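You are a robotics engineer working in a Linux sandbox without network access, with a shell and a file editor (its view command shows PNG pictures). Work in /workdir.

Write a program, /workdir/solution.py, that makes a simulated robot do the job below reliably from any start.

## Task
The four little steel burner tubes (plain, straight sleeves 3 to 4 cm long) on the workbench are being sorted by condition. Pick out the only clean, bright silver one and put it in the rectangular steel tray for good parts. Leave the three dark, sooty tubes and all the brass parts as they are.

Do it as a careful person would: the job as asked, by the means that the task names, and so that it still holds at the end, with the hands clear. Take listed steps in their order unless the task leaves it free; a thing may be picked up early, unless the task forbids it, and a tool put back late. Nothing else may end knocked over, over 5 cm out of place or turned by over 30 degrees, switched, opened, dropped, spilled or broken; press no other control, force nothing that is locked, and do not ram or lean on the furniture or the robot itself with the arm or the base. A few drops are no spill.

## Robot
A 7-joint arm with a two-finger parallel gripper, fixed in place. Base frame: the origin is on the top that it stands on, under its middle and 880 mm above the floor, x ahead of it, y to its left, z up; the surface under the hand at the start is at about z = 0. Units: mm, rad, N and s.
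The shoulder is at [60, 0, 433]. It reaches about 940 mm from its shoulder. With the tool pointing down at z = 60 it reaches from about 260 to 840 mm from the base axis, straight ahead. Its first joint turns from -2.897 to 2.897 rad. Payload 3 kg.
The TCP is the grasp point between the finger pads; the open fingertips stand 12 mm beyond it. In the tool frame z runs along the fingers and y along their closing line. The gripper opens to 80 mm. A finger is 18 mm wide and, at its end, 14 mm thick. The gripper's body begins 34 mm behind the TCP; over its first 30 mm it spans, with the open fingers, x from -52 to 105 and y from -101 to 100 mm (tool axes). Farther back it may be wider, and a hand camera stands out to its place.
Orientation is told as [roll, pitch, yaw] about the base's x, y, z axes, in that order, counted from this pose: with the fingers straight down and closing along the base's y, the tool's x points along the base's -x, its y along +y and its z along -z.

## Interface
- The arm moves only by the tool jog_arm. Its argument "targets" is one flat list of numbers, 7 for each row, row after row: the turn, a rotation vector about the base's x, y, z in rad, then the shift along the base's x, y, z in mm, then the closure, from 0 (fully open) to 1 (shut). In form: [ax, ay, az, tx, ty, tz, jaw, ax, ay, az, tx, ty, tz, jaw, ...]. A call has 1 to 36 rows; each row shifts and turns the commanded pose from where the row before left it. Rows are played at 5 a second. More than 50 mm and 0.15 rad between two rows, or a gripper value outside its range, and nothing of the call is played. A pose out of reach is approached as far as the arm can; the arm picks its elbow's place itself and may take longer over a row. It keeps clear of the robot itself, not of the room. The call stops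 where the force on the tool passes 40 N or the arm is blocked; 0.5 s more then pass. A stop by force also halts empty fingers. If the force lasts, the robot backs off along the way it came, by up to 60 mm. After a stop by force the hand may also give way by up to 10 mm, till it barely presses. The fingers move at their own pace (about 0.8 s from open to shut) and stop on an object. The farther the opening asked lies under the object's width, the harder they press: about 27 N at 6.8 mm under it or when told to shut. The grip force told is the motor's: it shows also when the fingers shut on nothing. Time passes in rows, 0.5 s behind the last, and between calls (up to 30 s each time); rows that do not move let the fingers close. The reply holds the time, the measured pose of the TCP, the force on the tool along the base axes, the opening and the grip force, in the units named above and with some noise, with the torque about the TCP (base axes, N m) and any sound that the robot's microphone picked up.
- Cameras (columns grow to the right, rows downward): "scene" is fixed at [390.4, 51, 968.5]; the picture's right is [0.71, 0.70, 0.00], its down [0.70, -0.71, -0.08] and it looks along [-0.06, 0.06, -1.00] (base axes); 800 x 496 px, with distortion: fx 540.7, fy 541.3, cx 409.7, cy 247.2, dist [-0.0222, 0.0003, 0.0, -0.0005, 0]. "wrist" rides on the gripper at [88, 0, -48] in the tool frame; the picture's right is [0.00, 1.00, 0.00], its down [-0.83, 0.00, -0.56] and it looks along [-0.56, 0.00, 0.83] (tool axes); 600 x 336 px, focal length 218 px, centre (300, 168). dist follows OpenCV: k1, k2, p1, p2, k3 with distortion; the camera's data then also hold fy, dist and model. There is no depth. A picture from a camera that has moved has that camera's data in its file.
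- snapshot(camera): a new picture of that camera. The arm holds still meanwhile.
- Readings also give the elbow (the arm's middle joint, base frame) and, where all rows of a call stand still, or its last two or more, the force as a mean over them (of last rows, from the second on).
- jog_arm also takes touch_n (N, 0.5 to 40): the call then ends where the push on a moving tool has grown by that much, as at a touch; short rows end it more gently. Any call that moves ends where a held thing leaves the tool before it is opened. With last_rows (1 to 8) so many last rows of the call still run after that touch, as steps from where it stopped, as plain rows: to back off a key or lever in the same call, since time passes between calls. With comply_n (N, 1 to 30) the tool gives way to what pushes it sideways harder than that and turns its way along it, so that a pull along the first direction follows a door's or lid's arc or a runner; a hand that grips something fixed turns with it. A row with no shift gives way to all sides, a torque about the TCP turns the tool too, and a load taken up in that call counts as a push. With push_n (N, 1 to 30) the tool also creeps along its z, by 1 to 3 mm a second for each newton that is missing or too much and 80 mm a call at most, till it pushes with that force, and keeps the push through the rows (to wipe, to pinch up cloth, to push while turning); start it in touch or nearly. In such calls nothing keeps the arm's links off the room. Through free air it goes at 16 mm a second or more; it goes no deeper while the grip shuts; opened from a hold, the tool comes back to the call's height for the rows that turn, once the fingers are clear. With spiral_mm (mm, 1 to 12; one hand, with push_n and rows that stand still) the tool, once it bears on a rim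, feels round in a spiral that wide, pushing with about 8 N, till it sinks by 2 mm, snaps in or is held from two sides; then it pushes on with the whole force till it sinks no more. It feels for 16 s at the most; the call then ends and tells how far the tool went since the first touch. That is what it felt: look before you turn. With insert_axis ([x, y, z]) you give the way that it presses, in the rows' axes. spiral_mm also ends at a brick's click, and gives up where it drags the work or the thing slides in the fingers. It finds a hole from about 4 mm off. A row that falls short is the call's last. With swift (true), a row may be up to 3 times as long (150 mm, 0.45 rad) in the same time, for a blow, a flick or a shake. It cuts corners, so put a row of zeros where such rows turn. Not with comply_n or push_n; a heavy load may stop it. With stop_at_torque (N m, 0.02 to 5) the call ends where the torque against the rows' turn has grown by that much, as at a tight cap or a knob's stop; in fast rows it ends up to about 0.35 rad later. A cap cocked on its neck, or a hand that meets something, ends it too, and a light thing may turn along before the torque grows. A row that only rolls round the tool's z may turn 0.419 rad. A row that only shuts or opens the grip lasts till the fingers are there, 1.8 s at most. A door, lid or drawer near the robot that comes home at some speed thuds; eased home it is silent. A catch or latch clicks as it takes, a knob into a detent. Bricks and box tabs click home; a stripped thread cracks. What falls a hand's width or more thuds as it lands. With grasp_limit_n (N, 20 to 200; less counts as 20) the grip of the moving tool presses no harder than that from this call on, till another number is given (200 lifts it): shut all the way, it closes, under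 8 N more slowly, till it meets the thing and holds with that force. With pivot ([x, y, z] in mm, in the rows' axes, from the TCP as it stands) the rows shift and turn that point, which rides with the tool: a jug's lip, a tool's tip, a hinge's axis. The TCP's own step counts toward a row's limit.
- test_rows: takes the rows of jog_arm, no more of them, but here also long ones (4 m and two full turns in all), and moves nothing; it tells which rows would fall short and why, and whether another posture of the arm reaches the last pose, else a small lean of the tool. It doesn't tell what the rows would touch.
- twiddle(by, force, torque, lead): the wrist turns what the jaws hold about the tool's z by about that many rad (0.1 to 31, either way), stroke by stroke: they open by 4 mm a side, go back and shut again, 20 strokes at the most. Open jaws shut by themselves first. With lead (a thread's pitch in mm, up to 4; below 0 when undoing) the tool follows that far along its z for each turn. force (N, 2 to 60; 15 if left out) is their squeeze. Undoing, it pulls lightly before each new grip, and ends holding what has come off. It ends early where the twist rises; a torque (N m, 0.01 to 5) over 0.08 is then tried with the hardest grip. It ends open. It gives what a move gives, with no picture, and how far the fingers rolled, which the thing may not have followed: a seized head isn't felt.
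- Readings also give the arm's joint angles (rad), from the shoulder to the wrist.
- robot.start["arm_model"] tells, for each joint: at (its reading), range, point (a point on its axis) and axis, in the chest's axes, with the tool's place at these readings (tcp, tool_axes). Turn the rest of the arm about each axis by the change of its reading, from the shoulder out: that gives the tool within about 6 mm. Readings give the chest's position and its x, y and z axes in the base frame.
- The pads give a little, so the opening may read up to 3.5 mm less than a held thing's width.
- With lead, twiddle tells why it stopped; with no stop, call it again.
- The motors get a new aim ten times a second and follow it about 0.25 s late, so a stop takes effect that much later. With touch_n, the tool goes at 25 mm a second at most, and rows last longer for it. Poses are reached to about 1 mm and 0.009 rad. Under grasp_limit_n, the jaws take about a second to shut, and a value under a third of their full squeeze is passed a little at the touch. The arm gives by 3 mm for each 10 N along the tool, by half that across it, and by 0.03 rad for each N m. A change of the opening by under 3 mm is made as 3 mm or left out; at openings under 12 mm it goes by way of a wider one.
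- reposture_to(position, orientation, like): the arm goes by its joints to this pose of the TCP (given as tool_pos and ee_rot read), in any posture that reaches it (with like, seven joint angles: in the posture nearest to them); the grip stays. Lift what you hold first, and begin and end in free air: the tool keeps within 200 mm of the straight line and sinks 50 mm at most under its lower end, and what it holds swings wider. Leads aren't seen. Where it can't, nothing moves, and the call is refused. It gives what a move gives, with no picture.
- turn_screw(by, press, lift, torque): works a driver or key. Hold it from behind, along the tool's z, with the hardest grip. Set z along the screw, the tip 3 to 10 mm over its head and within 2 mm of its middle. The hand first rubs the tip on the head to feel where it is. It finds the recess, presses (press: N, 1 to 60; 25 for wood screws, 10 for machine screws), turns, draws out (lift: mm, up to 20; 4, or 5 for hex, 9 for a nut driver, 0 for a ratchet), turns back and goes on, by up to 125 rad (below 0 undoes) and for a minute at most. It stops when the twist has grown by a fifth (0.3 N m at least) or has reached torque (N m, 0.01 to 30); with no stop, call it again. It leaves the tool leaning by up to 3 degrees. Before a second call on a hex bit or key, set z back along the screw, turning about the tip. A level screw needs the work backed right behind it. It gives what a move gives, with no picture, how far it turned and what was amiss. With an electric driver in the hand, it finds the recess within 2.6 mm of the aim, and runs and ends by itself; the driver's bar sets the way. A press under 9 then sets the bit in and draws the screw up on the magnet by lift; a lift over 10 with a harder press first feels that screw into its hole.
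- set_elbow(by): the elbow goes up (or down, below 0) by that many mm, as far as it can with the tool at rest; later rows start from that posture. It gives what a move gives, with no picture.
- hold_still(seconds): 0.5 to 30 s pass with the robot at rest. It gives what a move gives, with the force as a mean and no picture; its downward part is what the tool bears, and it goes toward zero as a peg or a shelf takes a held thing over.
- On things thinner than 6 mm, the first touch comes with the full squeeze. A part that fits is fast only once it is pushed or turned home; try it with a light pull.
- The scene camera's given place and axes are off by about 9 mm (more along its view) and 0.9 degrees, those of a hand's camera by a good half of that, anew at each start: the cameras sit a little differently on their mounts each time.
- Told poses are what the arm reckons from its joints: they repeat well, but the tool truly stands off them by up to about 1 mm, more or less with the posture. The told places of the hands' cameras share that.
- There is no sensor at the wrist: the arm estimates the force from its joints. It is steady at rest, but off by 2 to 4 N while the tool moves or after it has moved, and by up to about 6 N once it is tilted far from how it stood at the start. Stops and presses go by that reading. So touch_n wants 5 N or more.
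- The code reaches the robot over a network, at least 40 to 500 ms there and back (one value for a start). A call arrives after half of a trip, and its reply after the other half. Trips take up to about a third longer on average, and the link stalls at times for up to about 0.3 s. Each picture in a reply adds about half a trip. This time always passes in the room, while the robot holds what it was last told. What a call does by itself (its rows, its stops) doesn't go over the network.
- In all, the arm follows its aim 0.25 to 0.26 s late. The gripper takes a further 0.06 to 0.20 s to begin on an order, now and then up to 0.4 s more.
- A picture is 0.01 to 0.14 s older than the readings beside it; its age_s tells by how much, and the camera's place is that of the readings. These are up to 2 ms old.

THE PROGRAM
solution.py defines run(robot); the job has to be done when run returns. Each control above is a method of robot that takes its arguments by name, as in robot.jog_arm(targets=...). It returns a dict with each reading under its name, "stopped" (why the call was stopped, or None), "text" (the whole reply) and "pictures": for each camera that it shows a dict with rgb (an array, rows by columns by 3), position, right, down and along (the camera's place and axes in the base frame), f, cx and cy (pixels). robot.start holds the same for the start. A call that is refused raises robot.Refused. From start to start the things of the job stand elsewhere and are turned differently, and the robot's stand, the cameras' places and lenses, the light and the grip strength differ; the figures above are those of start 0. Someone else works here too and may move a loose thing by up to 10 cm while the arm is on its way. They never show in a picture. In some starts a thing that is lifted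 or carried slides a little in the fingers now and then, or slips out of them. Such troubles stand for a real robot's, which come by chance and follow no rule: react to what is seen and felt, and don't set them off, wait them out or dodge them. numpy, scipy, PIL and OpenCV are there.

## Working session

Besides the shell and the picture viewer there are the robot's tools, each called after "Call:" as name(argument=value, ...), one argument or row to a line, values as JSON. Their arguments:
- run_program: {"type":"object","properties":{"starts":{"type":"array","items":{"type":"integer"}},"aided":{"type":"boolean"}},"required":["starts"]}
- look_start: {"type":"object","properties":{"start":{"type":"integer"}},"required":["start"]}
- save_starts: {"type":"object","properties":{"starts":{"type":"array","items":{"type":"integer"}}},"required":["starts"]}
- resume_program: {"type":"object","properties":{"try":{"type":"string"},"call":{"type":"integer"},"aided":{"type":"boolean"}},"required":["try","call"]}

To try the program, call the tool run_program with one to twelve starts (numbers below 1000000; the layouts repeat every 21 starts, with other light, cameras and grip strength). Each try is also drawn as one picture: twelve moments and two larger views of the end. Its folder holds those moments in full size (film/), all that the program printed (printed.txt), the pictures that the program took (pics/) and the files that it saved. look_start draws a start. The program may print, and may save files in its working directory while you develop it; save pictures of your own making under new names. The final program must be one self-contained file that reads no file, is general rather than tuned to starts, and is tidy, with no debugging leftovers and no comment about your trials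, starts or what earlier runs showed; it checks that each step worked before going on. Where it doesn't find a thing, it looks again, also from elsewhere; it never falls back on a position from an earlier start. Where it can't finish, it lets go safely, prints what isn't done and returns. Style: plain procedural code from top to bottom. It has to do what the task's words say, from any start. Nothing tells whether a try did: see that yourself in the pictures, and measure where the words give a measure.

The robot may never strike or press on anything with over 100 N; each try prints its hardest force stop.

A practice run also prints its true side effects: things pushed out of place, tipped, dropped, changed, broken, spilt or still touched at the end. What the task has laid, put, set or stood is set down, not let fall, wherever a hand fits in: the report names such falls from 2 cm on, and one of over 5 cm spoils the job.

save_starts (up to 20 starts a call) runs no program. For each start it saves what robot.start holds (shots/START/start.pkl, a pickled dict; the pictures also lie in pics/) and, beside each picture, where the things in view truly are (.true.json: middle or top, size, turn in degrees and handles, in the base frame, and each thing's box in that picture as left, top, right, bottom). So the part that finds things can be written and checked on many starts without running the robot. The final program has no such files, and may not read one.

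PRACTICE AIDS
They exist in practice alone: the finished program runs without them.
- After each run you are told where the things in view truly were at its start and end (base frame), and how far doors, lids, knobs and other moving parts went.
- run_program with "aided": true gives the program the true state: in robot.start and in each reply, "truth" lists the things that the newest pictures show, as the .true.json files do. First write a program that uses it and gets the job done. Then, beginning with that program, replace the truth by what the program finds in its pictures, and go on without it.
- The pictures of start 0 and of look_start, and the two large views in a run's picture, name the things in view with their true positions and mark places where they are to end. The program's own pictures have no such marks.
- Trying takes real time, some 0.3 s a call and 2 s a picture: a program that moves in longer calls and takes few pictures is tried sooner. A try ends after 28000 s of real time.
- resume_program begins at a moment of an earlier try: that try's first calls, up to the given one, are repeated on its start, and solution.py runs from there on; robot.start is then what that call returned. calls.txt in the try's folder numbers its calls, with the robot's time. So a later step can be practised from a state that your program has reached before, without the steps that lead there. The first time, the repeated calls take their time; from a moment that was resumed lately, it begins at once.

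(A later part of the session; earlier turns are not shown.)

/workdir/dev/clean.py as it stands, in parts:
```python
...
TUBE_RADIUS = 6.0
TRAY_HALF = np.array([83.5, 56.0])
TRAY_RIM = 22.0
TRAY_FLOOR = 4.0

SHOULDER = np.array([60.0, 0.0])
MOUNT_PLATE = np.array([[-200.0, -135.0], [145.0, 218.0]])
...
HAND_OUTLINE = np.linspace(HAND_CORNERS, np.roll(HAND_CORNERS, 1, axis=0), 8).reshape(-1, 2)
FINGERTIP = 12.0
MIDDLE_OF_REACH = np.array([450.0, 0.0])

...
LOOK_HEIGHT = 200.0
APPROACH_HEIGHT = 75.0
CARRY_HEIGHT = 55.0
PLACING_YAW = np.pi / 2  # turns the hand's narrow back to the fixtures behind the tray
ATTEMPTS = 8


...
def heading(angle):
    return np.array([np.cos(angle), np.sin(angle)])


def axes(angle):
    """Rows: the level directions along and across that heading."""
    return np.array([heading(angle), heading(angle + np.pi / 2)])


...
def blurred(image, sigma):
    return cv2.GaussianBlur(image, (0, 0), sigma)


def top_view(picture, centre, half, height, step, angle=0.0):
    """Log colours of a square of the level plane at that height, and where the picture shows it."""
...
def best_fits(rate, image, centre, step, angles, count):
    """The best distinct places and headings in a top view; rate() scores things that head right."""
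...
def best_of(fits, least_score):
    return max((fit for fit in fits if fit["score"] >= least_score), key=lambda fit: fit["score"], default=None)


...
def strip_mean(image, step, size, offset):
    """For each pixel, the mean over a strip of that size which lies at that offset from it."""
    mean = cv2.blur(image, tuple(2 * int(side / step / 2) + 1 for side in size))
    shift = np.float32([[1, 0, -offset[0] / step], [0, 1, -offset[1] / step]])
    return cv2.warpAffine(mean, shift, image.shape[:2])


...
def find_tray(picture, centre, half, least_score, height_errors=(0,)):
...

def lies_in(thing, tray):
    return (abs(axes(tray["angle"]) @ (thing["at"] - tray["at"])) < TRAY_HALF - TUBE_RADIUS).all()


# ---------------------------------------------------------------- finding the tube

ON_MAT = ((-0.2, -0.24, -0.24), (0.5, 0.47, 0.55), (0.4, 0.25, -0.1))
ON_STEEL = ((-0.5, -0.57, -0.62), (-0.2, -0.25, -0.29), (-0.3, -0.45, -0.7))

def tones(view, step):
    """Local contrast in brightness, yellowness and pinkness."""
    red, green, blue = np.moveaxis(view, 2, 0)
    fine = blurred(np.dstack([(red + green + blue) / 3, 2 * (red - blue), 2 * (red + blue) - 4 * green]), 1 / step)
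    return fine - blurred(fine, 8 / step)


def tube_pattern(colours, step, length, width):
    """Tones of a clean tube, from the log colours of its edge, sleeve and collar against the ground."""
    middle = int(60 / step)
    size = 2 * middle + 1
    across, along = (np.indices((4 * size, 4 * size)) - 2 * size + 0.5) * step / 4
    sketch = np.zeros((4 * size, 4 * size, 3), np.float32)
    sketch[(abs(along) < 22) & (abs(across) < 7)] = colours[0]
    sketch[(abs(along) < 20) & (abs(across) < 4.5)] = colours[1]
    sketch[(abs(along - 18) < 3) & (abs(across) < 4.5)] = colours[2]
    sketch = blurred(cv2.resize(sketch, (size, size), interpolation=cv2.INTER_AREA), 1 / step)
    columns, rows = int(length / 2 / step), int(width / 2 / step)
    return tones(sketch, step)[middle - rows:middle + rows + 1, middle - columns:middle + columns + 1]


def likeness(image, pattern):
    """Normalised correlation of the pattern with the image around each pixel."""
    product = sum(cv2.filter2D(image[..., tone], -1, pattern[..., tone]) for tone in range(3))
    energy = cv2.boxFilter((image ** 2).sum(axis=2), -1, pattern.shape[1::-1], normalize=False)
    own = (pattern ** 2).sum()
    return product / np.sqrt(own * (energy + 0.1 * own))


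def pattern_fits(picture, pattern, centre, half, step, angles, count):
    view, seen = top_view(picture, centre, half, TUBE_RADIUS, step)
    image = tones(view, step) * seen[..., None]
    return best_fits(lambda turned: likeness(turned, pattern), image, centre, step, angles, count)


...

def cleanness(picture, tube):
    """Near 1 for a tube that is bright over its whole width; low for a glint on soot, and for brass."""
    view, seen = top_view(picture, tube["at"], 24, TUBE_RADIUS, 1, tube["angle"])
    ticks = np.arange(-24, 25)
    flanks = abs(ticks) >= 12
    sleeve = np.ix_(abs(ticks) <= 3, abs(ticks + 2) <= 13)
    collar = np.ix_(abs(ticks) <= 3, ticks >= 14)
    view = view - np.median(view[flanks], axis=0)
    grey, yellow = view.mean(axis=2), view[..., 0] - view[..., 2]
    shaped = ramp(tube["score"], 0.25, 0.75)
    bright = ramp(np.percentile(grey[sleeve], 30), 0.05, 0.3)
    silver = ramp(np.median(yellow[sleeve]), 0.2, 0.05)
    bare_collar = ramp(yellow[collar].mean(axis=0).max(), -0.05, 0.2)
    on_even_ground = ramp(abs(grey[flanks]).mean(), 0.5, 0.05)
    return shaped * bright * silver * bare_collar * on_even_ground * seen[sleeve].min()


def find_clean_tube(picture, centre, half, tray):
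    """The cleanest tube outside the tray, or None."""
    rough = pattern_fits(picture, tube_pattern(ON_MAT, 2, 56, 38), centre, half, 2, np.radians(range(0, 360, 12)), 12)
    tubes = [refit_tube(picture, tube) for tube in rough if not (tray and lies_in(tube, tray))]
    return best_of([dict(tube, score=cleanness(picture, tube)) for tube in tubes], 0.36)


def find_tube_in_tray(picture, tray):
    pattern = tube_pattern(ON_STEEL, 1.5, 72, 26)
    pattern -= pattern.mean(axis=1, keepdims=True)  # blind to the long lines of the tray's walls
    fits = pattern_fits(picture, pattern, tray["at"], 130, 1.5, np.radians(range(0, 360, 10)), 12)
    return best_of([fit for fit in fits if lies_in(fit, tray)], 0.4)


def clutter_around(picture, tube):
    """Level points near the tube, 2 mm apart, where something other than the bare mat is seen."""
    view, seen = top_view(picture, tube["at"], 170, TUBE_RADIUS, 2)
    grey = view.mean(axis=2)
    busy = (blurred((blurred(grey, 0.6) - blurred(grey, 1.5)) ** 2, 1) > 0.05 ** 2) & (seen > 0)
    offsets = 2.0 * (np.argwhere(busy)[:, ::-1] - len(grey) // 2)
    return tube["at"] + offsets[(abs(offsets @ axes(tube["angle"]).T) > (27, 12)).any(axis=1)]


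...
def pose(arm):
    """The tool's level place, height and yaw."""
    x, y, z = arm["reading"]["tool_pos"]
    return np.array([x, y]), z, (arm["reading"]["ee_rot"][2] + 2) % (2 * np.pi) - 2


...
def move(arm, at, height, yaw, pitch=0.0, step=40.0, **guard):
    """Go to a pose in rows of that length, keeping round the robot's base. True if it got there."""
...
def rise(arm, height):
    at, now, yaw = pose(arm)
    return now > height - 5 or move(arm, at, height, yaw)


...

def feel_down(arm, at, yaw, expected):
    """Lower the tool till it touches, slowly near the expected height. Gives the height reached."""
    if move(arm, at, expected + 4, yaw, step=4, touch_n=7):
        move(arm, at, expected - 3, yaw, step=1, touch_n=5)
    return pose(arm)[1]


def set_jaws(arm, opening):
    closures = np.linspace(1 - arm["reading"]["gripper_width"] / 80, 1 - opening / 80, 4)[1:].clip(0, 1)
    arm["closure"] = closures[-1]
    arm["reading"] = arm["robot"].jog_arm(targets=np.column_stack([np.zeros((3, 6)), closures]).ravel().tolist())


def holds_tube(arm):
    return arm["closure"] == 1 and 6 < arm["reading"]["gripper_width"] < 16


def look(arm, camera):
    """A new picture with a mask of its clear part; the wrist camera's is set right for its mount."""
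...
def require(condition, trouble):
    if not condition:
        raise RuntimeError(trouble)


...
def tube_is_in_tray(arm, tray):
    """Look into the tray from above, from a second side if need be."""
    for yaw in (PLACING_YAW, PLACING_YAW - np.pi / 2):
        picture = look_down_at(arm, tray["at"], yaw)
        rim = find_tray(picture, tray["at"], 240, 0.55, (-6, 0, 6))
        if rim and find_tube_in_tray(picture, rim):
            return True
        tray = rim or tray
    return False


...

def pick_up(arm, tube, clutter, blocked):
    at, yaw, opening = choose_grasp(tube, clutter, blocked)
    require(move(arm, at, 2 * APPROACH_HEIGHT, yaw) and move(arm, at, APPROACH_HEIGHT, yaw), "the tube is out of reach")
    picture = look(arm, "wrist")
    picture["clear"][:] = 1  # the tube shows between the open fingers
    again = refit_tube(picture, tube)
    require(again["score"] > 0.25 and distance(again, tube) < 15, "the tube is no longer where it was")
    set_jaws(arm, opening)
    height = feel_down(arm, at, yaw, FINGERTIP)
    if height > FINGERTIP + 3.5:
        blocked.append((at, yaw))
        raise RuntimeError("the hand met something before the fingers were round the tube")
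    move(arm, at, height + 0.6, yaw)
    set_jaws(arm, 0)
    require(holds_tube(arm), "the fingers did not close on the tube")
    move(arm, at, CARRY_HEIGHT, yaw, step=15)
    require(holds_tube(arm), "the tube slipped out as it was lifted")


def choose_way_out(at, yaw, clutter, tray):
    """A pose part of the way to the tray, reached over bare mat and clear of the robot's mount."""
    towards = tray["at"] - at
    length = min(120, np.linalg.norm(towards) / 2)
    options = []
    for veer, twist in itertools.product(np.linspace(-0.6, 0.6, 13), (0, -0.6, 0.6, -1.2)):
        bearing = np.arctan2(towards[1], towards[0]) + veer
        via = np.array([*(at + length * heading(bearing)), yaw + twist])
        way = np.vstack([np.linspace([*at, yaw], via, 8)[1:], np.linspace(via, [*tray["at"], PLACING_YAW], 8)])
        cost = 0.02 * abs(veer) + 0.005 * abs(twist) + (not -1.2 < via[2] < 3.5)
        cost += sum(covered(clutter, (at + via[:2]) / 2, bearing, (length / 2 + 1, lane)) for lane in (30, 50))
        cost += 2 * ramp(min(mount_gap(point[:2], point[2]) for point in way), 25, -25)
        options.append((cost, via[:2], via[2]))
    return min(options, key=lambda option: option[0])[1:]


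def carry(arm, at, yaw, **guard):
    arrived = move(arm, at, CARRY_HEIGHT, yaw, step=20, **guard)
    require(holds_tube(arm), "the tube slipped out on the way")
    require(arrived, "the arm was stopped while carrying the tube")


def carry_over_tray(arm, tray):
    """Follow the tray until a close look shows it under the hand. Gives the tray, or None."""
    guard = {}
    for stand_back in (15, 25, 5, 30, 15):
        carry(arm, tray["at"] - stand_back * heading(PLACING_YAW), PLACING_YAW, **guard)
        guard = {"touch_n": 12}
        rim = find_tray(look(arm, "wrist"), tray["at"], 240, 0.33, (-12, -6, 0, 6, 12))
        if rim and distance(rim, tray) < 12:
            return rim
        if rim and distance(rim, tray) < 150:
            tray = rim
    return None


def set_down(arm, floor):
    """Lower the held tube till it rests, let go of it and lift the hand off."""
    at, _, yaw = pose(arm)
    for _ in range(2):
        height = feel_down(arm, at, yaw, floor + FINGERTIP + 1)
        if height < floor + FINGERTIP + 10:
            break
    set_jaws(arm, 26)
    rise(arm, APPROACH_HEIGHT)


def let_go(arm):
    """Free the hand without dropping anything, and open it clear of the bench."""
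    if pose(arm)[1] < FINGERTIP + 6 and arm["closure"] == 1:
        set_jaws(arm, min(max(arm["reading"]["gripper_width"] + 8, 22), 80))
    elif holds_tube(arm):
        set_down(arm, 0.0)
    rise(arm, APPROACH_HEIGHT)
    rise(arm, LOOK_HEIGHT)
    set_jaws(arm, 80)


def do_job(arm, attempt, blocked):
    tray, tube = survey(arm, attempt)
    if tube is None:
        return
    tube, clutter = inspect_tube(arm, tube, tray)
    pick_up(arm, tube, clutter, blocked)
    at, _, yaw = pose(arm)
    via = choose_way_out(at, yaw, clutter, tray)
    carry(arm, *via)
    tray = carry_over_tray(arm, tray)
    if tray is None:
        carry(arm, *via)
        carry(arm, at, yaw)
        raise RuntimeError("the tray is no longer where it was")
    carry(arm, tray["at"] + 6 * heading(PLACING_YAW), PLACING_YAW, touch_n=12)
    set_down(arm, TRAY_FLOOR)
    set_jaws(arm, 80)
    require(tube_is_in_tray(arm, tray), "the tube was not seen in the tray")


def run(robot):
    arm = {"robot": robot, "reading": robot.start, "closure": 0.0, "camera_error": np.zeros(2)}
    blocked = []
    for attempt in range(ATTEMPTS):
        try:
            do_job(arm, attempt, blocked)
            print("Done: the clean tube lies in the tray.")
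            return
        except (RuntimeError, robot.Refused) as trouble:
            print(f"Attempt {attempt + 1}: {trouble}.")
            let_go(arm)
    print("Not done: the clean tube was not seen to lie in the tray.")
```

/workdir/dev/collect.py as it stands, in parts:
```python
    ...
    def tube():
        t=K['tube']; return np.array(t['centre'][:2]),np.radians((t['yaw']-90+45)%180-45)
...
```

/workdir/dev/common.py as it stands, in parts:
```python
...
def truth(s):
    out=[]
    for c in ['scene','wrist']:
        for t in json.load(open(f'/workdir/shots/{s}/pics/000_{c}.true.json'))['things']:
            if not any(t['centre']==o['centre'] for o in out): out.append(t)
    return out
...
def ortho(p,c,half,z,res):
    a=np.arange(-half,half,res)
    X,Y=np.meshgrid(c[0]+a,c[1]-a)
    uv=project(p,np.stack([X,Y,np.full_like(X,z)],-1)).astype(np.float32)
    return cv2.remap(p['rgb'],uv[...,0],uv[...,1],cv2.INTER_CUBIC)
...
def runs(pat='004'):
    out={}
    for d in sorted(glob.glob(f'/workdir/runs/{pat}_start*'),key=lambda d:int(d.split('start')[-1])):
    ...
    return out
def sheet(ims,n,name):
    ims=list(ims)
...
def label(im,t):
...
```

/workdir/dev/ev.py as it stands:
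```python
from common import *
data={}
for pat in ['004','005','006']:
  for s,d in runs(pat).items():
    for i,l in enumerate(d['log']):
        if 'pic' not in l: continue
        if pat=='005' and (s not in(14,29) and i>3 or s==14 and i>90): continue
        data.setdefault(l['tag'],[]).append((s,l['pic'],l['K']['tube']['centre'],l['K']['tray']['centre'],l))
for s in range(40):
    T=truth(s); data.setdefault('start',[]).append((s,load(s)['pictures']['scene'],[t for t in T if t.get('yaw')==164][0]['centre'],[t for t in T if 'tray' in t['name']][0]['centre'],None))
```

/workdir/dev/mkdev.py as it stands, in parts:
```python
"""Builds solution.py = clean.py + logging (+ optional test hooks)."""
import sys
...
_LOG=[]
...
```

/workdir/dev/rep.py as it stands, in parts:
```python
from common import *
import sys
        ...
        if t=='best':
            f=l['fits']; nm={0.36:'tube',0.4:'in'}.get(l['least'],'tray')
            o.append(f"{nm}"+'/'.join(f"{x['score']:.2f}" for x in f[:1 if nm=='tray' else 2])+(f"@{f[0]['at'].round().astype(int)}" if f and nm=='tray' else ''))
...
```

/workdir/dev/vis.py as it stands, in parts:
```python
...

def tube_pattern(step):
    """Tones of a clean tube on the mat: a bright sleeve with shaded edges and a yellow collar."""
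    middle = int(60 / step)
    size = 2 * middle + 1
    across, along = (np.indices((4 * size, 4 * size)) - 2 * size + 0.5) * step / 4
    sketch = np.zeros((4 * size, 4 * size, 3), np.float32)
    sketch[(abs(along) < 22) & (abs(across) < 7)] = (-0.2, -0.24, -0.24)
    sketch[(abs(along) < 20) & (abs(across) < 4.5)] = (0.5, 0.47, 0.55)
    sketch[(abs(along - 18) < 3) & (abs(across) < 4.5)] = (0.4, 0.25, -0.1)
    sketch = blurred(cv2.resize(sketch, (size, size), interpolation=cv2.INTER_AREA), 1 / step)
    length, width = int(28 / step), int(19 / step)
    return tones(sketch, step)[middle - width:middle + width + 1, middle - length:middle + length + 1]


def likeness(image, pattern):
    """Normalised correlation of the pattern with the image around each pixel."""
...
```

```bash
cd /workdir/dev; sed -i "s/\['004','005','006'\]/['004','005']/" ev.py; python3 rep.py 006; python3 -c "
from common import *
for s,L in runs('006').items():
  for l in L:
    if l['tag']=='move' and not l['ok']: print(s,l['args'],l['r']['text'],'\n')
" | cut -c1-400 | grep -v -e joint -e chest -e elbow; cat ../runs/006_start53/calls.txt | cut -c1-200; ls ../runs/006_start53 ../runs/006_start53/*/
```

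```text
45 tray0.93@[474   5] tube1.00/0.00 tube1.00/0.94 tube0.98/0.87 tube0.95/0.07 GRASP[226.3 256.8] 75 o32 refit0.53d1 z12.2 via[301 163] 6 tray0.45@[468  15] z17.2 tray0.89@[468  15] in0.53/0.41 | Done: the clean tube lies in the tray. 
50 tray0.88@[ 663 -101] tube0.96/0.10 tube1.00/0.95 tube0.95/0.85 tube0.99/0.11 GRASP[326.  207.5] 75 o32 refit0.47d4 z12.6 via[386 104] 75 tray0.61@[ 664 -103] z17.7 tray0.90@[ 664 -103] in0.55/0.49 | Done: the clean tube lies in the tray. 
53 tray0.85@[546  81] tube1.00/0.16 tube1.00/0.96 tube0.94/0.55 tube1.00/0.96 GRASP[276.5 257.7] 75 o32 refit0.50d3 !MOVE[276.9, 257.7, 12.7] w31.8 stopped in row 6: the force on the tool passed its limit at 40 N (the readings are from af z12.7 via[333 152] 75 tray0.59@[562  78] tray0.53@[563  80] z16.6 tray0.96@[562  78] in0.51/0.46 | Done: the clean tube lies in the tray. 
56 tray0.75@[534 -51] tube1.00/0.15 tube1.00/0.96 tube0.87/0.43 tube0.95/0.92 GRASP[326.9 207.2] 75 o32 refit0.46d6 z12.3 via[371  95] 75 tray0.34@[507 -40] tray0.37@[514 -40] z17.1 tray0.91@[512 -39] in0.54/0.51 | Done: the clean tube lies in the tray. 
45 (array([226.34901193, 256.78311792]), 9.0, np.float64(1.3089969389957474)) time_s: 34.6
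tool_pos: [226.3, 256.4, 12.2]
ee_rot: [0.0, 0.0, 1.305]
contact_force: [-0.5, 1.3, 0.6]
torque: [-0.08, 0.19, -0.04]
gripper_width: 31.9
grasp_force: 0.0
stopped in row 6: the force on the tool changed by as much as was asked; the commanded pose now lies on the row's line, as far along as the tool got 

45 (array([467.8,  21.4]), 14.0, 1.5739999999999998) time_s: 53.7
tool_pos: [467.3, 20.4, 17.2]
ee_rot: [0.0, -0.005, 1.576]
contact_force: [0.2, -0.1, 1.0]
torque: [0.01, 0.16, -0.13]
gripper_width: 11.5
grasp_force: 24.0
stopped in row 6: the force on the tool changed by as much as was asked; the commanded pose now lies on the row's line, as far along as the tool got 

50 (array([326.0060875 , 207.52414633]), 9.0, np.float64(1.3089969389957474)) time_s: 31.4
tool_pos: [326.0, 207.3, 12.6]
ee_rot: [0.0, 0.0, 1.307]
contact_force: [0.4, -1.5, 1.9]
torque: [0.12, -0.09, 0.03]
gripper_width: 32.1
grasp_force: 0.1
stopped in row 6: the force on the tool changed by as much as was asked; the commanded pose now lies on the row's line, as far along as the tool got 

50 (array([663.5, -95.6]), 14.0, 1.5709999999999997) time_s: 49.8
tool_pos: [664.3, -96.0, 17.7]
ee_rot: [0.0, -0.002, 1.571]
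contact_force: [-0.2, -1.4, 2.2]
torque: [0.13, -0.03, 0.0]
gripper_width: 11.5
grasp_force: 23.9
stopped in row 7: the force on the tool changed by as much as was asked; the commanded pose now lies on the row's line, as far along as the tool got 

53 (array([276.46030871, 257.70892161]), 9.0, np.float64(1.3089969389957474)) time_s: 34.1
tool_pos: [276.9, 257.7, 12.7]
ee_rot: [0.0, 0.002, 1.313]
contact_force: [-0.9, -1.3, 1.4]
torque: [0.19, 0.01, -0.07]
gripper_width: 31.8
grasp_force: 0.0
stops so far: 1, the hardest at 40 N
stopped in row 6: the force on the tool passed its limit at 40 N (the readings are from after the stop); the commanded pose is now the measured one 

53 (array([564.2,  85.9]), 14.0, 1.5739999999999998) time_s: 56.1
tool_pos: [564.5, 85.6, 16.6]
ee_rot: [0.007, 0.0, 1.574]
contact_force: [-1.0, -0.4, 2.6]
torque: [0.13, -0.06, -0.08]
gripper_width: 11.5
grasp_force: 42.0
stops so far: 1, the hardest at 40 N
stopped in row 8: the force on the tool changed by as much as was asked; the commanded pose now lies on the row's line, as far along as the tool got 

56 (array([326.89207676, 207.17980069]), 9.0, np.float64(1.3089969389957474)) time_s: 29.1
tool_pos: [327.3, 207.0, 12.3]
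ee_rot: [0.0, -0.002, 1.31]
contact_force: [0.4, -0.2, 0.2]
torque: [0.05, 0.04, -0.04]
gripper_width: 32.0
grasp_force: 0.0
stopped in row 6: the force on the tool changed by as much as was asked; the commanded pose now lies on the row's line, as far along as the tool got 

56 (array([513.3, -32.9]), 14.0, 1.569) time_s: 50.8
tool_pos: [513.8, -33.0, 17.1]
ee_rot: [0.0, -0.007, 1.571]
contact_force: [-0.6, -0.6, 0.8]
torque: [0.1, 0.05, 0.08]
gripper_width: 11.7
grasp_force: 17.9
stopped in row 8: the force on the tool changed by as much as was asked; the commanded pose now lies on the row's line, as far along as the tool got 

1 1.0 s jog_arm
2 4.9 s jog_arm
3 5.1 s snapshot
4 14.1 s jog_arm
5 15.6 s jog_arm
6 15.8 s snapshot
7 19.4 s jog_arm
8 19.6 s snapshot
9 23.4 s jog_arm
10 23.6 s snapshot
11 25.2 s jog_arm
12 26.3 s jog_arm
13 26.5 s snapshot
14 28.6 s jog_arm
15 32.3 s jog_arm
16 34.1 s jog_arm
17 35.0 s jog_arm
18 36.8 s jog_arm
19 38.1 s jog_arm
20 40.2 s jog_arm
21 43.3 s jog_arm
22 43.6 s snapshot
23 47.1 s jog_arm
24 47.4 s snapshot
25 51.2 s jog_arm
26 53.8 s jog_arm
27 56.1 s jog_arm
28 58.0 s jog_arm
29 59.2 s jog_arm
30 61.1 s jog_arm
31 62.6 s jog_arm
32 62.8 s snapshot
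../runs/006_start53:
calls.txt
film
film.png
log.pkl
pics
printed.txt
solution.py

../runs/006_start53/film/:
00_0s.png
01_5s.png
02_14s.png
03_19s.png
04_25s.png
05_32s.png
06_32s.png
07_38s.png
08_43s.png
09_51s.png
10_58s.png
11_63s.png

../runs/006_start53/pics/:
000_scene.json
000_scene.png
000_wrist.json
000_wrist.png
003_scene.json
003_scene.png
007_wrist.json
007_wrist.png
010_wrist.json
010_wrist.png
012_wrist.json
012_wrist.png
016_wrist.json
016_wrist.png
028_wrist.json
028_wrist.png
030_wrist.json
030_wrist.png
040_wrist.json
040_wrist.png
```

```bash
cd /workdir/dev; cat > v1.py <<'E'
from common import *
import clean as S
print(sorted(set(tuple([t for t in truth(s) if t.get('yaw')==164][0]['centre']) for s in range(40))))
ims=[];low=[]
for s,L in runs('006').items():
    looks=[l for l in L if l['tag']=='look']
    b=[l for l in L if l['tag']=='best']
    print(s,[[f['at'].round() for f in l['fits'][:2]] for l in b if l['least']==0.36][1:])
    tr=b[-2]['fits'][0]
    ims.append(label(ortho(looks[-1]['p'],tr['at'],110,8,0.55),s))
    low.append(label(ortho(looks[-2]['p'],tr['at'],200,22,1),s))
    print(s,[(f['at'].round(),round(np.degrees(f['angle'])),round(f['score'],2)) for f in b[-1]['fits']])
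sheet(ims+low,4,'/tmp/a.png')
E
python3 v1.py
```

```text
[(226.0, 256.0, 6.0), (276.0, 206.0, 6.0), (276.0, 256.0, 6.0), (326.0, 206.0, 6.0)]
45 [[array([226., 246.]), array([227., 246.])], [array([216., 257.]), array([216., 257.])], [array([226., 246.]), array([179., 357.])]]
45 [(array([468.,  21.]), 90, 0.53), (array([484.,  36.]), 170, 0.41), (array([417.,  -7.]), 150, 0.39)]
50 [[array([331., 208.]), array([332., 208.])], [array([326., 201.]), array([326., 201.])], [array([332., 208.]), array([284., 324.])]]
50 [(array([663., -97.]), 90, 0.55), (array([679., -84.]), 160, 0.49), (array([646., -84.]), 20, 0.49)]
53 [[array([275., 257.]), array([274., 257.])], [array([276., 260.]), array([276., 256.])], [array([275., 257.]), array([274., 257.])]]
53 [(array([564.,  86.]), 90, 0.51), (array([547.,  98.]), 20, 0.46), (array([580., 101.]), 170, 0.43)]
56 [[array([315., 205.]), array([314., 206.])], [array([323., 219.]), array([323., 215.])], [array([315., 204.]), array([315., 204.])]]
56 [(array([515., -32.]), 90, 0.54), (array([530., -19.]), 160, 0.51), (array([498., -19.]), 20, 0.5)]
```

View /tmp/a.png

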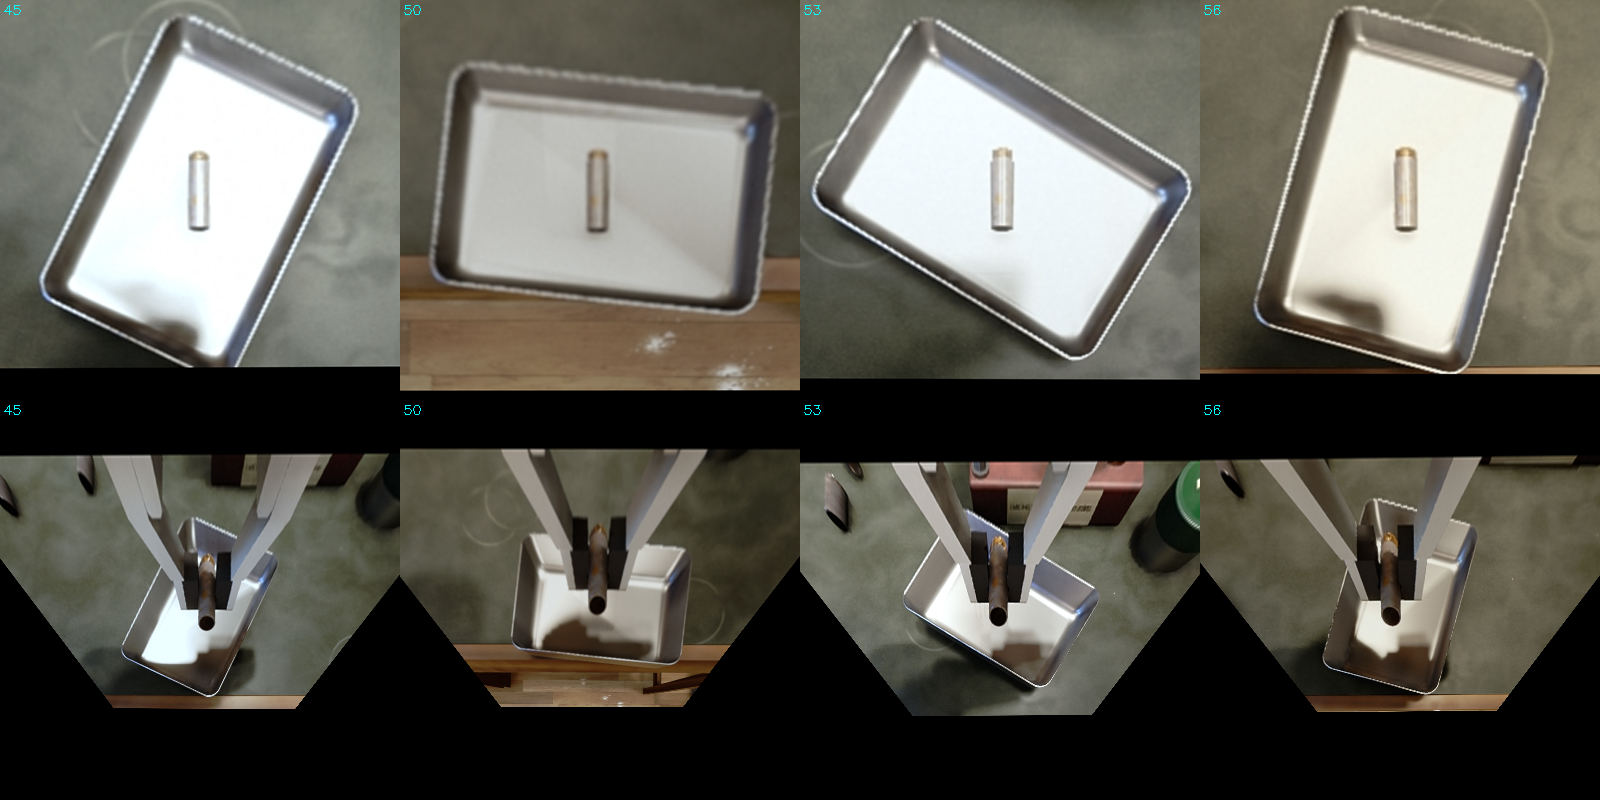

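```bash
cd /workdir/dev; cat > e2.py <<'E'
from ev import *
import clean as S
from clean import *
def rate(image):
    grey=image
    sides=[]
    for size,inner,outer in (((36,2),(0,5),(0,10)),((4,8),(18,0),(27,0))):
        for way in (-1,1):
            sides.append(strip_mean(grey,1,size,way*np.array(outer))-strip_mean(grey,1,size,way*np.array(inner)))
    return np.min(sides,axis=0)
def rate2(grey):
    body=strip_mean(grey,1,(40,12),(0,0))
    around=[strip_mean(grey,1,size,way*np.array(o)) for size,o in (((40,4),(0,10)),((4,12),(27,0))) for way in (-1,1)]
    return np.min(around,axis=0)-body
def rate3(grey):
    # ends + best flank
    body=strip_mean(grey,1,(40,12),(0,0))
    around=[strip_mean(grey,1,size,way*np.array(o)) for size,o in (((40,4),(0,10)),((4,12),(27,0))) for way in (-1,1)]
    return np.sort(around,axis=0)[1]-body
def f(p,tray,r):
    view,seen=top_view(p,tray['at'],110,TRAY_FLOOR+TUBE_RADIUS,1)
    fits=best_fits(r,view.mean(axis=2),tray['at'],1,np.radians(range(0,180,10)),12)
    return max([x['score'] for x in fits if lies_in(x,tray)]+[0])
items={}
for tag in ['end150','end220','endpark','park','survey']:
  for s,p,tu,tr,l in data[tag]:
    p['clear']=np.ones(p['rgb'].shape[:2],np.float32)
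    items.setdefault(tag,[]).append((p,S.find_tray(p,np.array(tr[:2]),150,0)))
for s,L in runs('006').items():
    p=[l for l in L if l['tag']=='look'][-1]['p']; p['clear']=np.float32(p['clear'])
    items.setdefault('z200',[]).append((p,[l for l in L if l['tag']=='best'][-2]['fits'][0]))
for r in (rate,rate2):
  for tag,it in items.items(): print(r.__name__,tag,*[f"{f(p,t,r):.2f}" for p,t in it])
E
python3 e2.py; python3 - <<'E'
import sys; sys.path.insert(0,'/workdir/dev')
from common import *
d=runs('005')[14]; prev=None
for i,l in enumerate(d['log']):
    if 'K' in l:
        c=l['K']['tray']['centre']
        if prev is None or np.linalg.norm(np.array(c)-prev)>3: print(i,l['tag'],c,l['K']['tray'].get('yaw'),{k:v for k,v in l.items() if k not in('K','pic','tag')} if i else '', [ (m['tag'],m.get('r',{}).get('tool_pos')) for m in d['log'][max(i-2,0):i]])
        prev=np.array(c)
E
```

```text
rate end150 0.29 0.27 0.23 0.25 0.23 0.36 0.19 0.36 0.23 0.23 0.42 0.16 0.38
rate end220 0.33
rate endpark 0.29 0.45 0.00 0.20 0.16 0.30 0.22 0.49 0.28 0.00 0.28 0.24
rate park 0.31 0.46 0.00 0.19 0.16 0.31 0.24 0.50 0.31 0.23 0.21 0.25 0.00 0.20 0.00 0.00 0.17 0.19 0.21 0.00 0.47 0.47 0.46 0.47 0.46 0.47
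rate survey 0.17 0.19 0.20 0.00 0.18 0.00 0.25 0.46 0.22 0.00 0.00 0.14
rate z200 0.36 0.38 0.31 0.32
rate2 end150 0.25 0.27 0.28 0.24 0.23 0.32 0.18 0.29 0.23 0.22 0.38 0.17 0.40
rate2 end220 0.39
rate2 endpark 0.25 0.18 0.00 0.20 0.14 0.17 0.13 0.27 0.21 0.12 0.19 0.09
rate2 park 0.00 0.00 0.00 0.19 0.14 0.00 0.00 0.28 0.00 0.00 0.24 0.15 0.00 0.00 0.00 0.00 0.00 0.00 0.00 0.00 0.64 0.65 0.63 0.64 0.63 0.64
rate2 survey 0.00 0.00 0.27 0.00 0.00 0.00 0.00 0.51 0.00 0.00 0.00 0.00
rate2 z200 0.19 0.28 0.21 0.29
2 park [513.0, -39.0, 11.0] 74.0 {'truth': [{'name': 'burner tube', 'centre': [326.0, 206.0, 6.0], 'size': [12.0, 13.0, 42.0], 'yaw': 164.0, 'tilt': 90, 'foot_top_z': [0.0, 12.0]}, {'name': 'steel parts tray', 'centre': [513.0, -39.0, 11.0], 'size': [170.0, 115.0, 22.0], 'yaw': 74.0, 'tilt': 0, 'foot_top_z': [0.0, 22.0]}], 'tool': [299.0, -329.6, 339.6], 'rot': [0.002, -0.002, 0.0], 'width': 80.0} [('move', None), ('move', None)]
47 park [477.0, 8.0, 11.0] 74.0 {'truth': [{'name': 'burner tube', 'centre': [378.0, 58.0, 6.0], 'size': [12.0, 13.0, 42.0], 'yaw': -123.0, 'tilt': 90, 'foot_top_z': [0.0, 13.0]}, {'name': 'steel parts tray', 'centre': [477.0, 8.0, 11.0], 'size': [170.0, 115.0, 22.0], 'yaw': 74.0, 'tilt': 0, 'foot_top_z': [0.0, 22.0]}], 'tool': [299.9, -330.9, 339.9], 'rot': [0.003, 0.003, 0.002], 'width': 24.4} [('move', None), ('move', None)]
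114 park [334.0, 4.0, 11.0] 41.0 {'truth': [{'name': 'burner tube', 'centre': [315.0, 43.0, 10.0], 'size': [12.0, 13.0, 42.0], 'yaw': 131.0, 'tilt': 90, 'foot_top_z': [2.0, 19.0]}, {'name': 'steel parts tray', 'centre': [334.0, 4.0, 11.0], 'size': [170.0, 115.0, 22.0], 'yaw': 41.0, 'tilt': 0, 'foot_top_z': [0.0, 22.0]}], 'tool': [293.5, -332.0, 298.8], 'rot': [0.005, -0.002, -0.002], 'width': 23.8} [('move', None), ('move', None)]
131 over [380.0, -32.0, 36.0] 90.0 {'truth': [{'name': 'burner tube', 'centre': [335.0, -21.0, 47.0], 'size': [12.0, 13.0, 42.0], 'yaw': 180.0, 'tilt': 90, 'foot_top_z': [40.0, 55.0]}, {'name': 'steel parts tray', 'centre': [380.0, -32.0, 36.0], 'size': [170.0, 115.0, 22.0], 'yaw': 90.0, 'tilt': 12, 'foot_top_z': [13.0, 60.0]}, {'name': 'burner tube', 'centre': [313.0, 130.0, 6.0], 'size': [12.0, 12.0, 42.0], 'yaw': 20.0, 'tilt': 90, 'foot_top_z': [0.0, 12.0]}, {'name': 'burner tube', 'centre': [420.0, 161.0, 6.0], 'size': [12.0, 12.0, 42.0], 'yaw': 0.0, 'tilt': 90, 'foot_top_z': [0.0, 12.0]}, {'name': 'threaded pipe nipple', 'centre': [202.0, 170.0, 6.0], 'size': [12.0, 13.0, 44.0], 'yaw': 10.0, 'tilt': 90, 'foot_top_z': [0.0, 13.0]}, {'name': 'threaded pipe nipple', 'centre': [191.0, 162.0, 6.0], 'size': [12.0, 13.0, 44.0], 'yaw': 11.0, 'tilt': 90, 'foot_top_z': [0.0, 13.0]}, {'name': 'threaded pipe nipple', 'centre': [178.0, 160.0, 6.0], 'size': [12.0, 13.0, 43.0], 'yaw': 10.0, 'tilt': 90, 'foot_top_z': [0.0, 13.0]}, {'name': 'knurled ring nut', 'centre': [271.0, 208.0, 4.0], 'size': [15.0, 15.0, 8.0], 'yaw': 0.0, 'tilt': 0, 'foot_top_z': [0.0, 8.0]}, {'name': 'threaded pipe nipple', 'centre': [165.0, 159.0, 6.0], 'size': [12.0, 13.0, 44.0], 'yaw': 11.0, 'tilt': 90, 'foot_top_z': [0.0, 13.0]}, {'name': 'knurled ring nut', 'centre': [256.0, 209.0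, 4.0], 'size': [15.0, 15.0, 8.0], 'yaw': 0.0, 'tilt': 0, 'foot_top_z': [0.0, 8.0]}, {'name': 'threaded pipe nipple', 'centre': [153.0, 153.0, 6.0], 'size': [12.0, 13.0, 44.0], 'yaw': 9.0, 'tilt': 90, 'foot_top_z': [0.0, 13.0]}, {'name': 'knurled ring nut', 'centre': [240.0, 209.0, 4.0], 'size': [15.0, 15.0, 8.0], 'yaw': 0.0, 'tilt': 0, 'foot_top_z': [0.0, 8.0]}, {'name': 'knurled ring nut', 'centre': [225.0, 207.0, 4.0], 'size': [15.0, 15.0, 8.0], 'yaw': 0.0, 'tilt': 0, 'foot_top_z': [0.0, 8.0]}, {'name': 'knurled ring nut', 'centre': [273.0, 226.0, 4.0], 'size': [15.0, 15.0, 8.0], 'yaw': 0.0, 'tilt': 0, 'foot_top_z': [0.0, 8.0]}, {'name': 'threaded pipe nipple', 'centre': [140.0, 152.0, 6.0], 'size': [12.0, 13.0, 44.0], 'yaw': 9.0, 'tilt': 90, 'foot_top_z': [0.0, 13.0]}, {'name': 'short burner tube', 'centre': [430.0, 218.0, 7.0], 'size': [13.0, 13.0, 30.0], 'yaw': 40.0, 'tilt': 90, 'foot_top_z': [0.0, 13.0]}], 'tool': [333.8, -26.6, 54.5], 'rot': [0.005, -0.005, 1.569], 'width': 14.8} [('move', None), ('move', None)]
136 end150 [382.0, -3.0, 11.0] 90.0 {'truth': [{'name': 'burner tube', 'centre': [336.0, 9.0, 10.0], 'size': [12.0, 13.0, 42.0], 'yaw': 180.0, 'tilt': 90, 'foot_top_z': [3.0, 18.0]}, {'name': 'steel parts tray', 'centre': [382.0, -3.0, 11.0], 'size': [170.0, 115.0, 22.0], 'yaw': 90.0, 'tilt': 0, 'foot_top_z': [0.0, 22.0]}, {'name': 'burner tube', 'centre': [313.0, 130.0, 6.0], 'size': [12.0, 12.0, 42.0], 'yaw': 20.0, 'tilt': 90, 'foot_top_z': [0.0, 12.0]}, {'name': 'burner tube', 'centre': [420.0, 161.0, 6.0], 'size': [12.0, 12.0, 42.0], 'yaw': 0.0, 'tilt': 90, 'foot_top_z': [0.0, 12.0]}, {'name': 'threaded pipe nipple', 'centre': [202.0, 170.0, 6.0], 'size': [12.0, 13.0, 44.0], 'yaw': 10.0, 'tilt': 90, 'foot_top_z': [0.0, 13.0]}, {'name': 'threaded pipe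 nipple', 'centre': [191.0, 162.0, 6.0], 'size': [12.0, 13.0, 44.0], 'yaw': 11.0, 'tilt': 90, 'foot_top_z': [0.0, 13.0]}, {'name': 'knurled ring nut', 'centre': [271.0, 208.0, 4.0], 'size': [15.0, 15.0, 8.0], 'yaw': 0.0, 'tilt': 0, 'foot_top_z': [0.0, 8.0]}, {'name': 'threaded pipe nipple', 'centre': [178.0, 160.0, 6.0], 'size': [12.0, 13.0, 43.0], 'yaw': 10.0, 'tilt': 90, 'foot_top_z': [0.0, 13.0]}, {'name': 'knurled ring nut', 'centre': [256.0, 209.0, 4.0], 'size': [15.0, 15.0, 8.0], 'yaw': 0.0, 'tilt': 0, 'foot_top_z': [0.0, 8.0]}, {'name': 'knurled ring nut', 'centre': [240.0, 209.0, 4.0], 'size': [15.0, 15.0, 8.0], 'yaw': 0.0, 'tilt': 0, 'foot_top_z': [0.0, 8.0]}, {'name': 'threaded pipe nipple', 'centre': [165.0, 159.0, 6.0], 'size': [12.0, 13.0, 44.0], 'yaw': 11.0, 'tilt': 90, 'foot_top_z': [0.0, 13.0]}, {'name': 'knurled ring nut', 'centre': [273.0, 226.0, 4.0], 'size': [15.0, 15.0, 8.0], 'yaw': 0.0, 'tilt': 0, 'foot_top_z': [0.0, 8.0]}, {'name': 'knurled ring nut', 'centre': [225.0, 207.0, 4.0], 'size': [15.0, 15.0, 8.0], 'yaw': 0.0, 'tilt': 0, 'foot_top_z': [0.0, 8.0]}, {'name': 'threaded pipe nipple', 'centre': [153.0, 153.0, 6.0], 'size': [12.0, 13.0, 44.0], 'yaw': 9.0, 'tilt': 90, 'foot_top_z': [0.0, 13.0]}, {'name': 'short burner tube', 'centre': [430.0, 218.0, 7.0], 'size': [13.0, 13.0, 30.0], 'yaw': 40.0, 'tilt': 90, 'foot_top_z': [0.0, 13.0]}, {'name': 'knurled ring nut', 'centre': [257.0, 225.0, 4.0], 'size': [15.0, 15.0, 8.0], 'yaw': 0.0, 'tilt': 0, 'foot_top_z': [0.0, 8.0]}], 'tool': [334.3, 4.1, 148.9], 'rot': [0.01, -0.002, 1.574], 'width': 27.8} [('move', None), ('move', None)]
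```

```bash
cd /workdir/dev; cat > e2.py <<'E'
from ev import *
import clean as S
from clean import *
def rate2(grey):
    body=strip_mean(grey,1,(40,12),(0,0))
    around=[strip_mean(grey,1,size,way*np.array(o)) for size,o in (((40,4),(0,10)),((4,12),(27,0))) for way in (-1,1)]
    return np.min(around,axis=0)-body
def f(p,tray,r,m):
    view,seen=top_view(p,tray['at'],120,TRAY_FLOOR+TUBE_RADIUS,1)
    fits=best_fits(r,view.mean(axis=2),tray['at'],1,np.radians(range(0,180,10)),12)
    return max([x['score'] for x in fits if (abs(axes(tray["angle"]) @ (x["at"] - tray["at"])) < TRAY_HALF - m).all()]+[0])
items={}
for tag in ['end150','end220','endpark','park','survey']:
  for s,p,tu,tr,l in data[tag]:
    p['clear']=np.ones(p['rgb'].shape[:2],np.float32)
    items.setdefault(tag,[]).append((p,S.find_tray(p,np.array(tr[:2]),150,0),np.linalg.norm(np.array(tu)-tr)<70))
for s,L in runs('006').items():
    p=[l for l in L if l['tag']=='look'][-1]['p']; p['clear']=np.float32(p['clear'])
    items.setdefault('z200',[]).append((p,[l for l in L if l['tag']=='best'][-2]['fits'][0],1))
for m in (6,14,18):
  for tag,it in items.items(): print(m,tag,*[f"{'+' if y else '-'}{f(p,t,rate2,m):.2f}" for p,t,y in it])
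E
python3 e2.py
```

```text
6 end150 +0.25 +0.27 +0.28 +0.24 +0.23 +0.36 +0.18 +0.29 +0.23 +0.22 +0.38 +0.17 +0.40
6 end220 +0.39
6 endpark +0.25 +0.18 +0.00 +0.20 +0.14 +0.17 +0.13 +0.21 +0.21 +0.12 +0.19 +0.09
6 park -0.00 -0.00 -0.00 -0.19 -0.14 -0.18 -0.00 -0.00 -0.00 -0.00 -0.24 -0.15 -0.00 -0.00 -0.00 -0.00 -0.00 -0.00 -0.00 -0.00 -0.64 -0.65 -0.63 -0.64 -0.63 -0.64
6 survey -0.00 -0.00 -0.29 -0.00 -0.00 -0.00 -0.00 -0.51 -0.00 -0.00 -0.00 -0.00
6 z200 +0.19 +0.28 +0.21 +0.29
14 end150 +0.25 +0.27 +0.16 +0.24 +0.15 +0.16 +0.18 +0.29 +0.23 +0.22 +0.25 +0.17 +0.24
14 end220 +0.27
14 endpark +0.25 +0.18 +0.00 +0.14 +0.14 +0.17 +0.13 +0.21 +0.21 +0.12 +0.19 +0.09
14 park -0.00 -0.00 -0.00 -0.00 -0.00 -0.00 -0.00 -0.00 -0.00 -0.00 -0.00 -0.00 -0.00 -0.00 -0.00 -0.00 -0.00 -0.00 -0.00 -0.00 -0.00 -0.00 -0.00 -0.00 -0.00 -0.00
14 survey -0.00 -0.00 -0.00 -0.00 -0.00 -0.00 -0.00 -0.51 -0.00 -0.00 -0.00 -0.00
14 z200 +0.19 +0.28 +0.21 +0.29
18 end150 +0.25 +0.27 +0.16 +0.24 +0.15 +0.16 +0.18 +0.29 +0.23 +0.22 +0.25 +0.17 +0.24
18 end220 +0.27
18 endpark +0.25 +0.18 +0.00 +0.14 +0.14 +0.17 +0.13 +0.21 +0.21 +0.12 +0.19 +0.09
18 park -0.00 -0.00 -0.00 -0.00 -0.00 -0.00 -0.00 -0.00 -0.00 -0.00 -0.00 -0.00 -0.00 -0.00 -0.00 -0.00 -0.00 -0.00 -0.00 -0.00 -0.00 -0.00 -0.00 -0.00 -0.00 -0.00
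18 survey -0.00 -0.00 -0.00 -0.00 -0.00 -0.00 -0.00 -0.51 -0.00 -0.00 -0.00 -0.00
18 z200 +0.19 +0.28 +0.21 +0.29
```

```bash
cd /workdir/dev; cp clean.py clean_v1.py; python3 - <<'E'
s=open('clean.py').read()
def rep(a,b):
    global s
    assert s.count(a)==1,(s.count(a),a)
    s=s.replace(a,b)
def between(a,b,new):
    global s
    i=s.index(a); j=s.index(b,i); s=s[:i]+new+s[j:]
rep("TRAY_FLOOR = 4.0\n","TRAY_FLOOR = 4.0\nTRAY_WALL = 15.0\n")
rep("FINGERTIP = 12.0\n","")
rep("CARRY_HEIGHT = 55.0\n","CARRY_HEIGHT = 55.0\nCREEP_HEIGHT = 24.0\nGRASP_HEIGHT = 14.0  # the fingertips stay 2 mm above the bench\n")
between("def lies_in","# ---------------------------------------------------------------- finding the tube",'''def lies_in(thing, tray, margin=TUBE_RADIUS):
    return (abs(axes(tray["angle"]) @ (thing["at"] - tray["at"])) < TRAY_HALF - margin).all()


''')
between("ON_MAT = ","def tones","")
between("def tube_pattern","def likeness",'''def tube_pattern(step):
    """Tones of a clean tube on the mat, from the log colours of its shadow, sleeve and brass collar."""
    middle = int(60 / step)
    size = 2 * middle + 1
    across, along = (np.indices((4 * size, 4 * size)) - 2 * size + 0.5) * step / 4
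    sketch = np.zeros((4 * size, 4 * size, 3), np.float32)
    sketch[(abs(along) < 22) & (abs(across) < 7)] = (-0.2, -0.24, -0.24)
    sketch[(abs(along) < 20) & (abs(across) < 4.5)] = (0.5, 0.47, 0.55)
    sketch[(abs(along - 18) < 3) & (abs(across) < 4.5)] = (0.4, 0.25, -0.1)
    sketch = blurred(cv2.resize(sketch, (size, size), interpolation=cv2.INTER_AREA), 1 / step)
    columns, rows = 28 // step, 19 // step
    return tones(sketch, step)[middle - rows:middle + rows + 1, middle - columns:middle + columns + 1]


''')
between("def pattern_fits","def cleanness",'''def tube_fits(picture, centre, half, step, angles, count):
    view, seen = top_view(picture, centre, half, TUBE_RADIUS, step)
    image, pattern = tones(view, step) * seen[..., None], tube_pattern(step)
    return best_fits(lambda turned: likeness(turned, pattern), image, centre, step, angles, count)


def refit_tube(picture, tube):
    return tube_fits(picture, tube["at"], 40, 1, tube["angle"] + np.radians(range(-9, 10, 3)), 1)[0]


''')
rep("rough = pattern_fits(picture, tube_pattern(ON_MAT, 2, 56, 38), centre, half, 2,","rough = tube_fits(picture, centre, half, 2,")
between("def find_tube_in_tray","def clutter_around",'''def rate_tube_on_steel(image):
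    """How much darker a patch of a tube's size is than the steel on each of its four sides."""
    grey, seen = np.moveaxis(image, 2, 0)
    sides = [strip_mean(grey, 1, size, way * np.array(offset))
             for size, offset in (((40, 4), (0, 10)), ((4, 12), (27, 0))) for way in (-1, 1)]
    return (np.min(sides, axis=0) - strip_mean(grey, 1, (40, 12), (0, 0))) * seen


def find_tube_in_tray(picture, tray):
    view, seen = top_view(picture, tray["at"], 120, TRAY_FLOOR + TUBE_RADIUS, 1)
    image = np.dstack([view.mean(axis=2), seen])
    fits = best_fits(rate_tube_on_steel, image, tray["at"], 1, np.radians(range(0, 180, 10)), 12)
    return best_of([fit for fit in fits if lies_in(fit, tray, TRAY_WALL)], 0.06)


''')
between("def feel_down","def set_jaws",'''def feel_down(arm, at, lowest, yaw):
    """Lower the tool, creeping at the end, and stop at a touch. Gives the height reached."""
    if move(arm, at, CREEP_HEIGHT, yaw, step=3, touch_n=7):
        move(arm, at, lowest, yaw, step=0.7, touch_n=5)
    return pose(arm)[1]


''')
rep('''arm["closure"] == 1 and 6 < arm["reading"]["gripper_width"] < 16''','''arm["closure"] == 1 and arm["reading"]["gripper_width"] > TUBE_RADIUS''')
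between("    height = feel_down(arm, at, yaw, FINGERTIP)","def choose_way_out",'''    if feel_down(arm, at, GRASP_HEIGHT, yaw) > GRASP_HEIGHT + 2:
        blocked.append((at, yaw))
        raise RuntimeError("the hand met something before the fingers were round the tube")
    set_jaws(arm, 0)
    require(holds_tube(arm) and arm["reading"]["gripper_width"] < 15, "the fingers did not close on the tube alone")
    carry(arm, at, yaw)


''')
between("def carry(","def carry_over_tray","")
rep("def pick_up(",'''def carry(arm, at, yaw, **guard):
    """Take the held tube to that pose, low over the bench, and note the way back."""
    arrived = move(arm, at, CARRY_HEIGHT, yaw, step=18, **guard)
    require(holds_tube(arm), "the tube slipped out of the fingers")
    require(arrived, "the arm was stopped while carrying the tube")
    arm["trail"].append((at, yaw))


def pick_up(''')
between("def set_down","def do_job",'''def set_down(arm):
    """Lower the held tube and let go of it, but only once it rests near the bench's level."""
    at, _, yaw = pose(arm)
    for _ in range(3):
        height = feel_down(arm, at, GRASP_HEIGHT - 4, yaw)
        if (arm["reading"]["stopped"] and height < CREEP_HEIGHT + 4) or not holds_tube(arm):
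            set_jaws(arm, 26)
            return rise(arm, APPROACH_HEIGHT)
    return False


def let_go(arm):
    """Put a tube that is still held back where it lay, and open the hand clear of the bench."""
    while holds_tube(arm) and arm["trail"]:
        at, yaw = arm["trail"].pop()
        move(arm, at, CARRY_HEIGHT, yaw, step=18)
    arm["trail"].clear()
    if holds_tube(arm) and pose(arm)[1] > GRASP_HEIGHT + 3:
        set_down(arm)
    if holds_tube(arm):
        set_jaws(arm, min(arm["reading"]["gripper_width"] + 12, 80))
    rise(arm, APPROACH_HEIGHT)
    rise(arm, LOOK_HEIGHT)
    set_jaws(arm, 80)


''')
between("    at, _, yaw = pose(arm)\n    via = choose_way_out","    set_jaws(arm, 80)\n    require(tube_is",'''    at, _, yaw = pose(arm)
    carry(arm, *choose_way_out(at, yaw, clutter, tray))
    tray = carry_over_tray(arm, tray)
    carry(arm, tray["at"] + 6 * heading(PLACING_YAW), PLACING_YAW, touch_n=12)
    require(set_down(arm), "the tube did not come to rest on the tray's floor")
''')
rep('''under the hand. Gives the tray, or None."""''','''under the hand. Gives the tray."""''')
rep('''            tray = rim
    return None''','''            tray = rim
    raise RuntimeError("the tray is no longer where it was")''')
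rep('''"camera_error": np.zeros(2)}''','''"camera_error": np.zeros(2), "trail": []}''')
open('clean.py','w').write(s)
E
grep -n FINGERTIP clean.py; python3 -m pyflakes clean.py; sed -i "s/0.4:'in'/0.06:'in'/" rep.py
cat > h_hover.py <<'E'

_cot=carry_over_tray
def carry_over_tray(arm,tray):
    ty=arm['trail'][0][0][1]
    rim=_cot(arm,tray)
    for k in range(8):
        at=rim['at']+(125 if k%2 else 100)*heading(k*np.pi/4+0.3)-15*heading(PLACING_YAW)
        if at[1]>ty-185 or np.linalg.norm(at)>800 or at[0]<300: continue
        carry(arm,at,PLACING_YAW)
        look(arm,'wrist'); _LOG[-1]['tag']='hover'; _LOG[-1]['rim']=rim
    carry(arm,rim['at'],PLACING_YAW)
    return rim
E
python3 mkdev.py h_hover.py
cat > v2.py <<'E'
from ev import *
s,p,tu,tr,l=data['survey'][7]
Image.fromarray(np.hstack([p['rgb'],cv2.resize(ortho(p,tr,150,10,1),(336,336))])).save('/tmp/a.png')
E
python3 v2.py
```

```text
python3.13: No module named pyflakes
```

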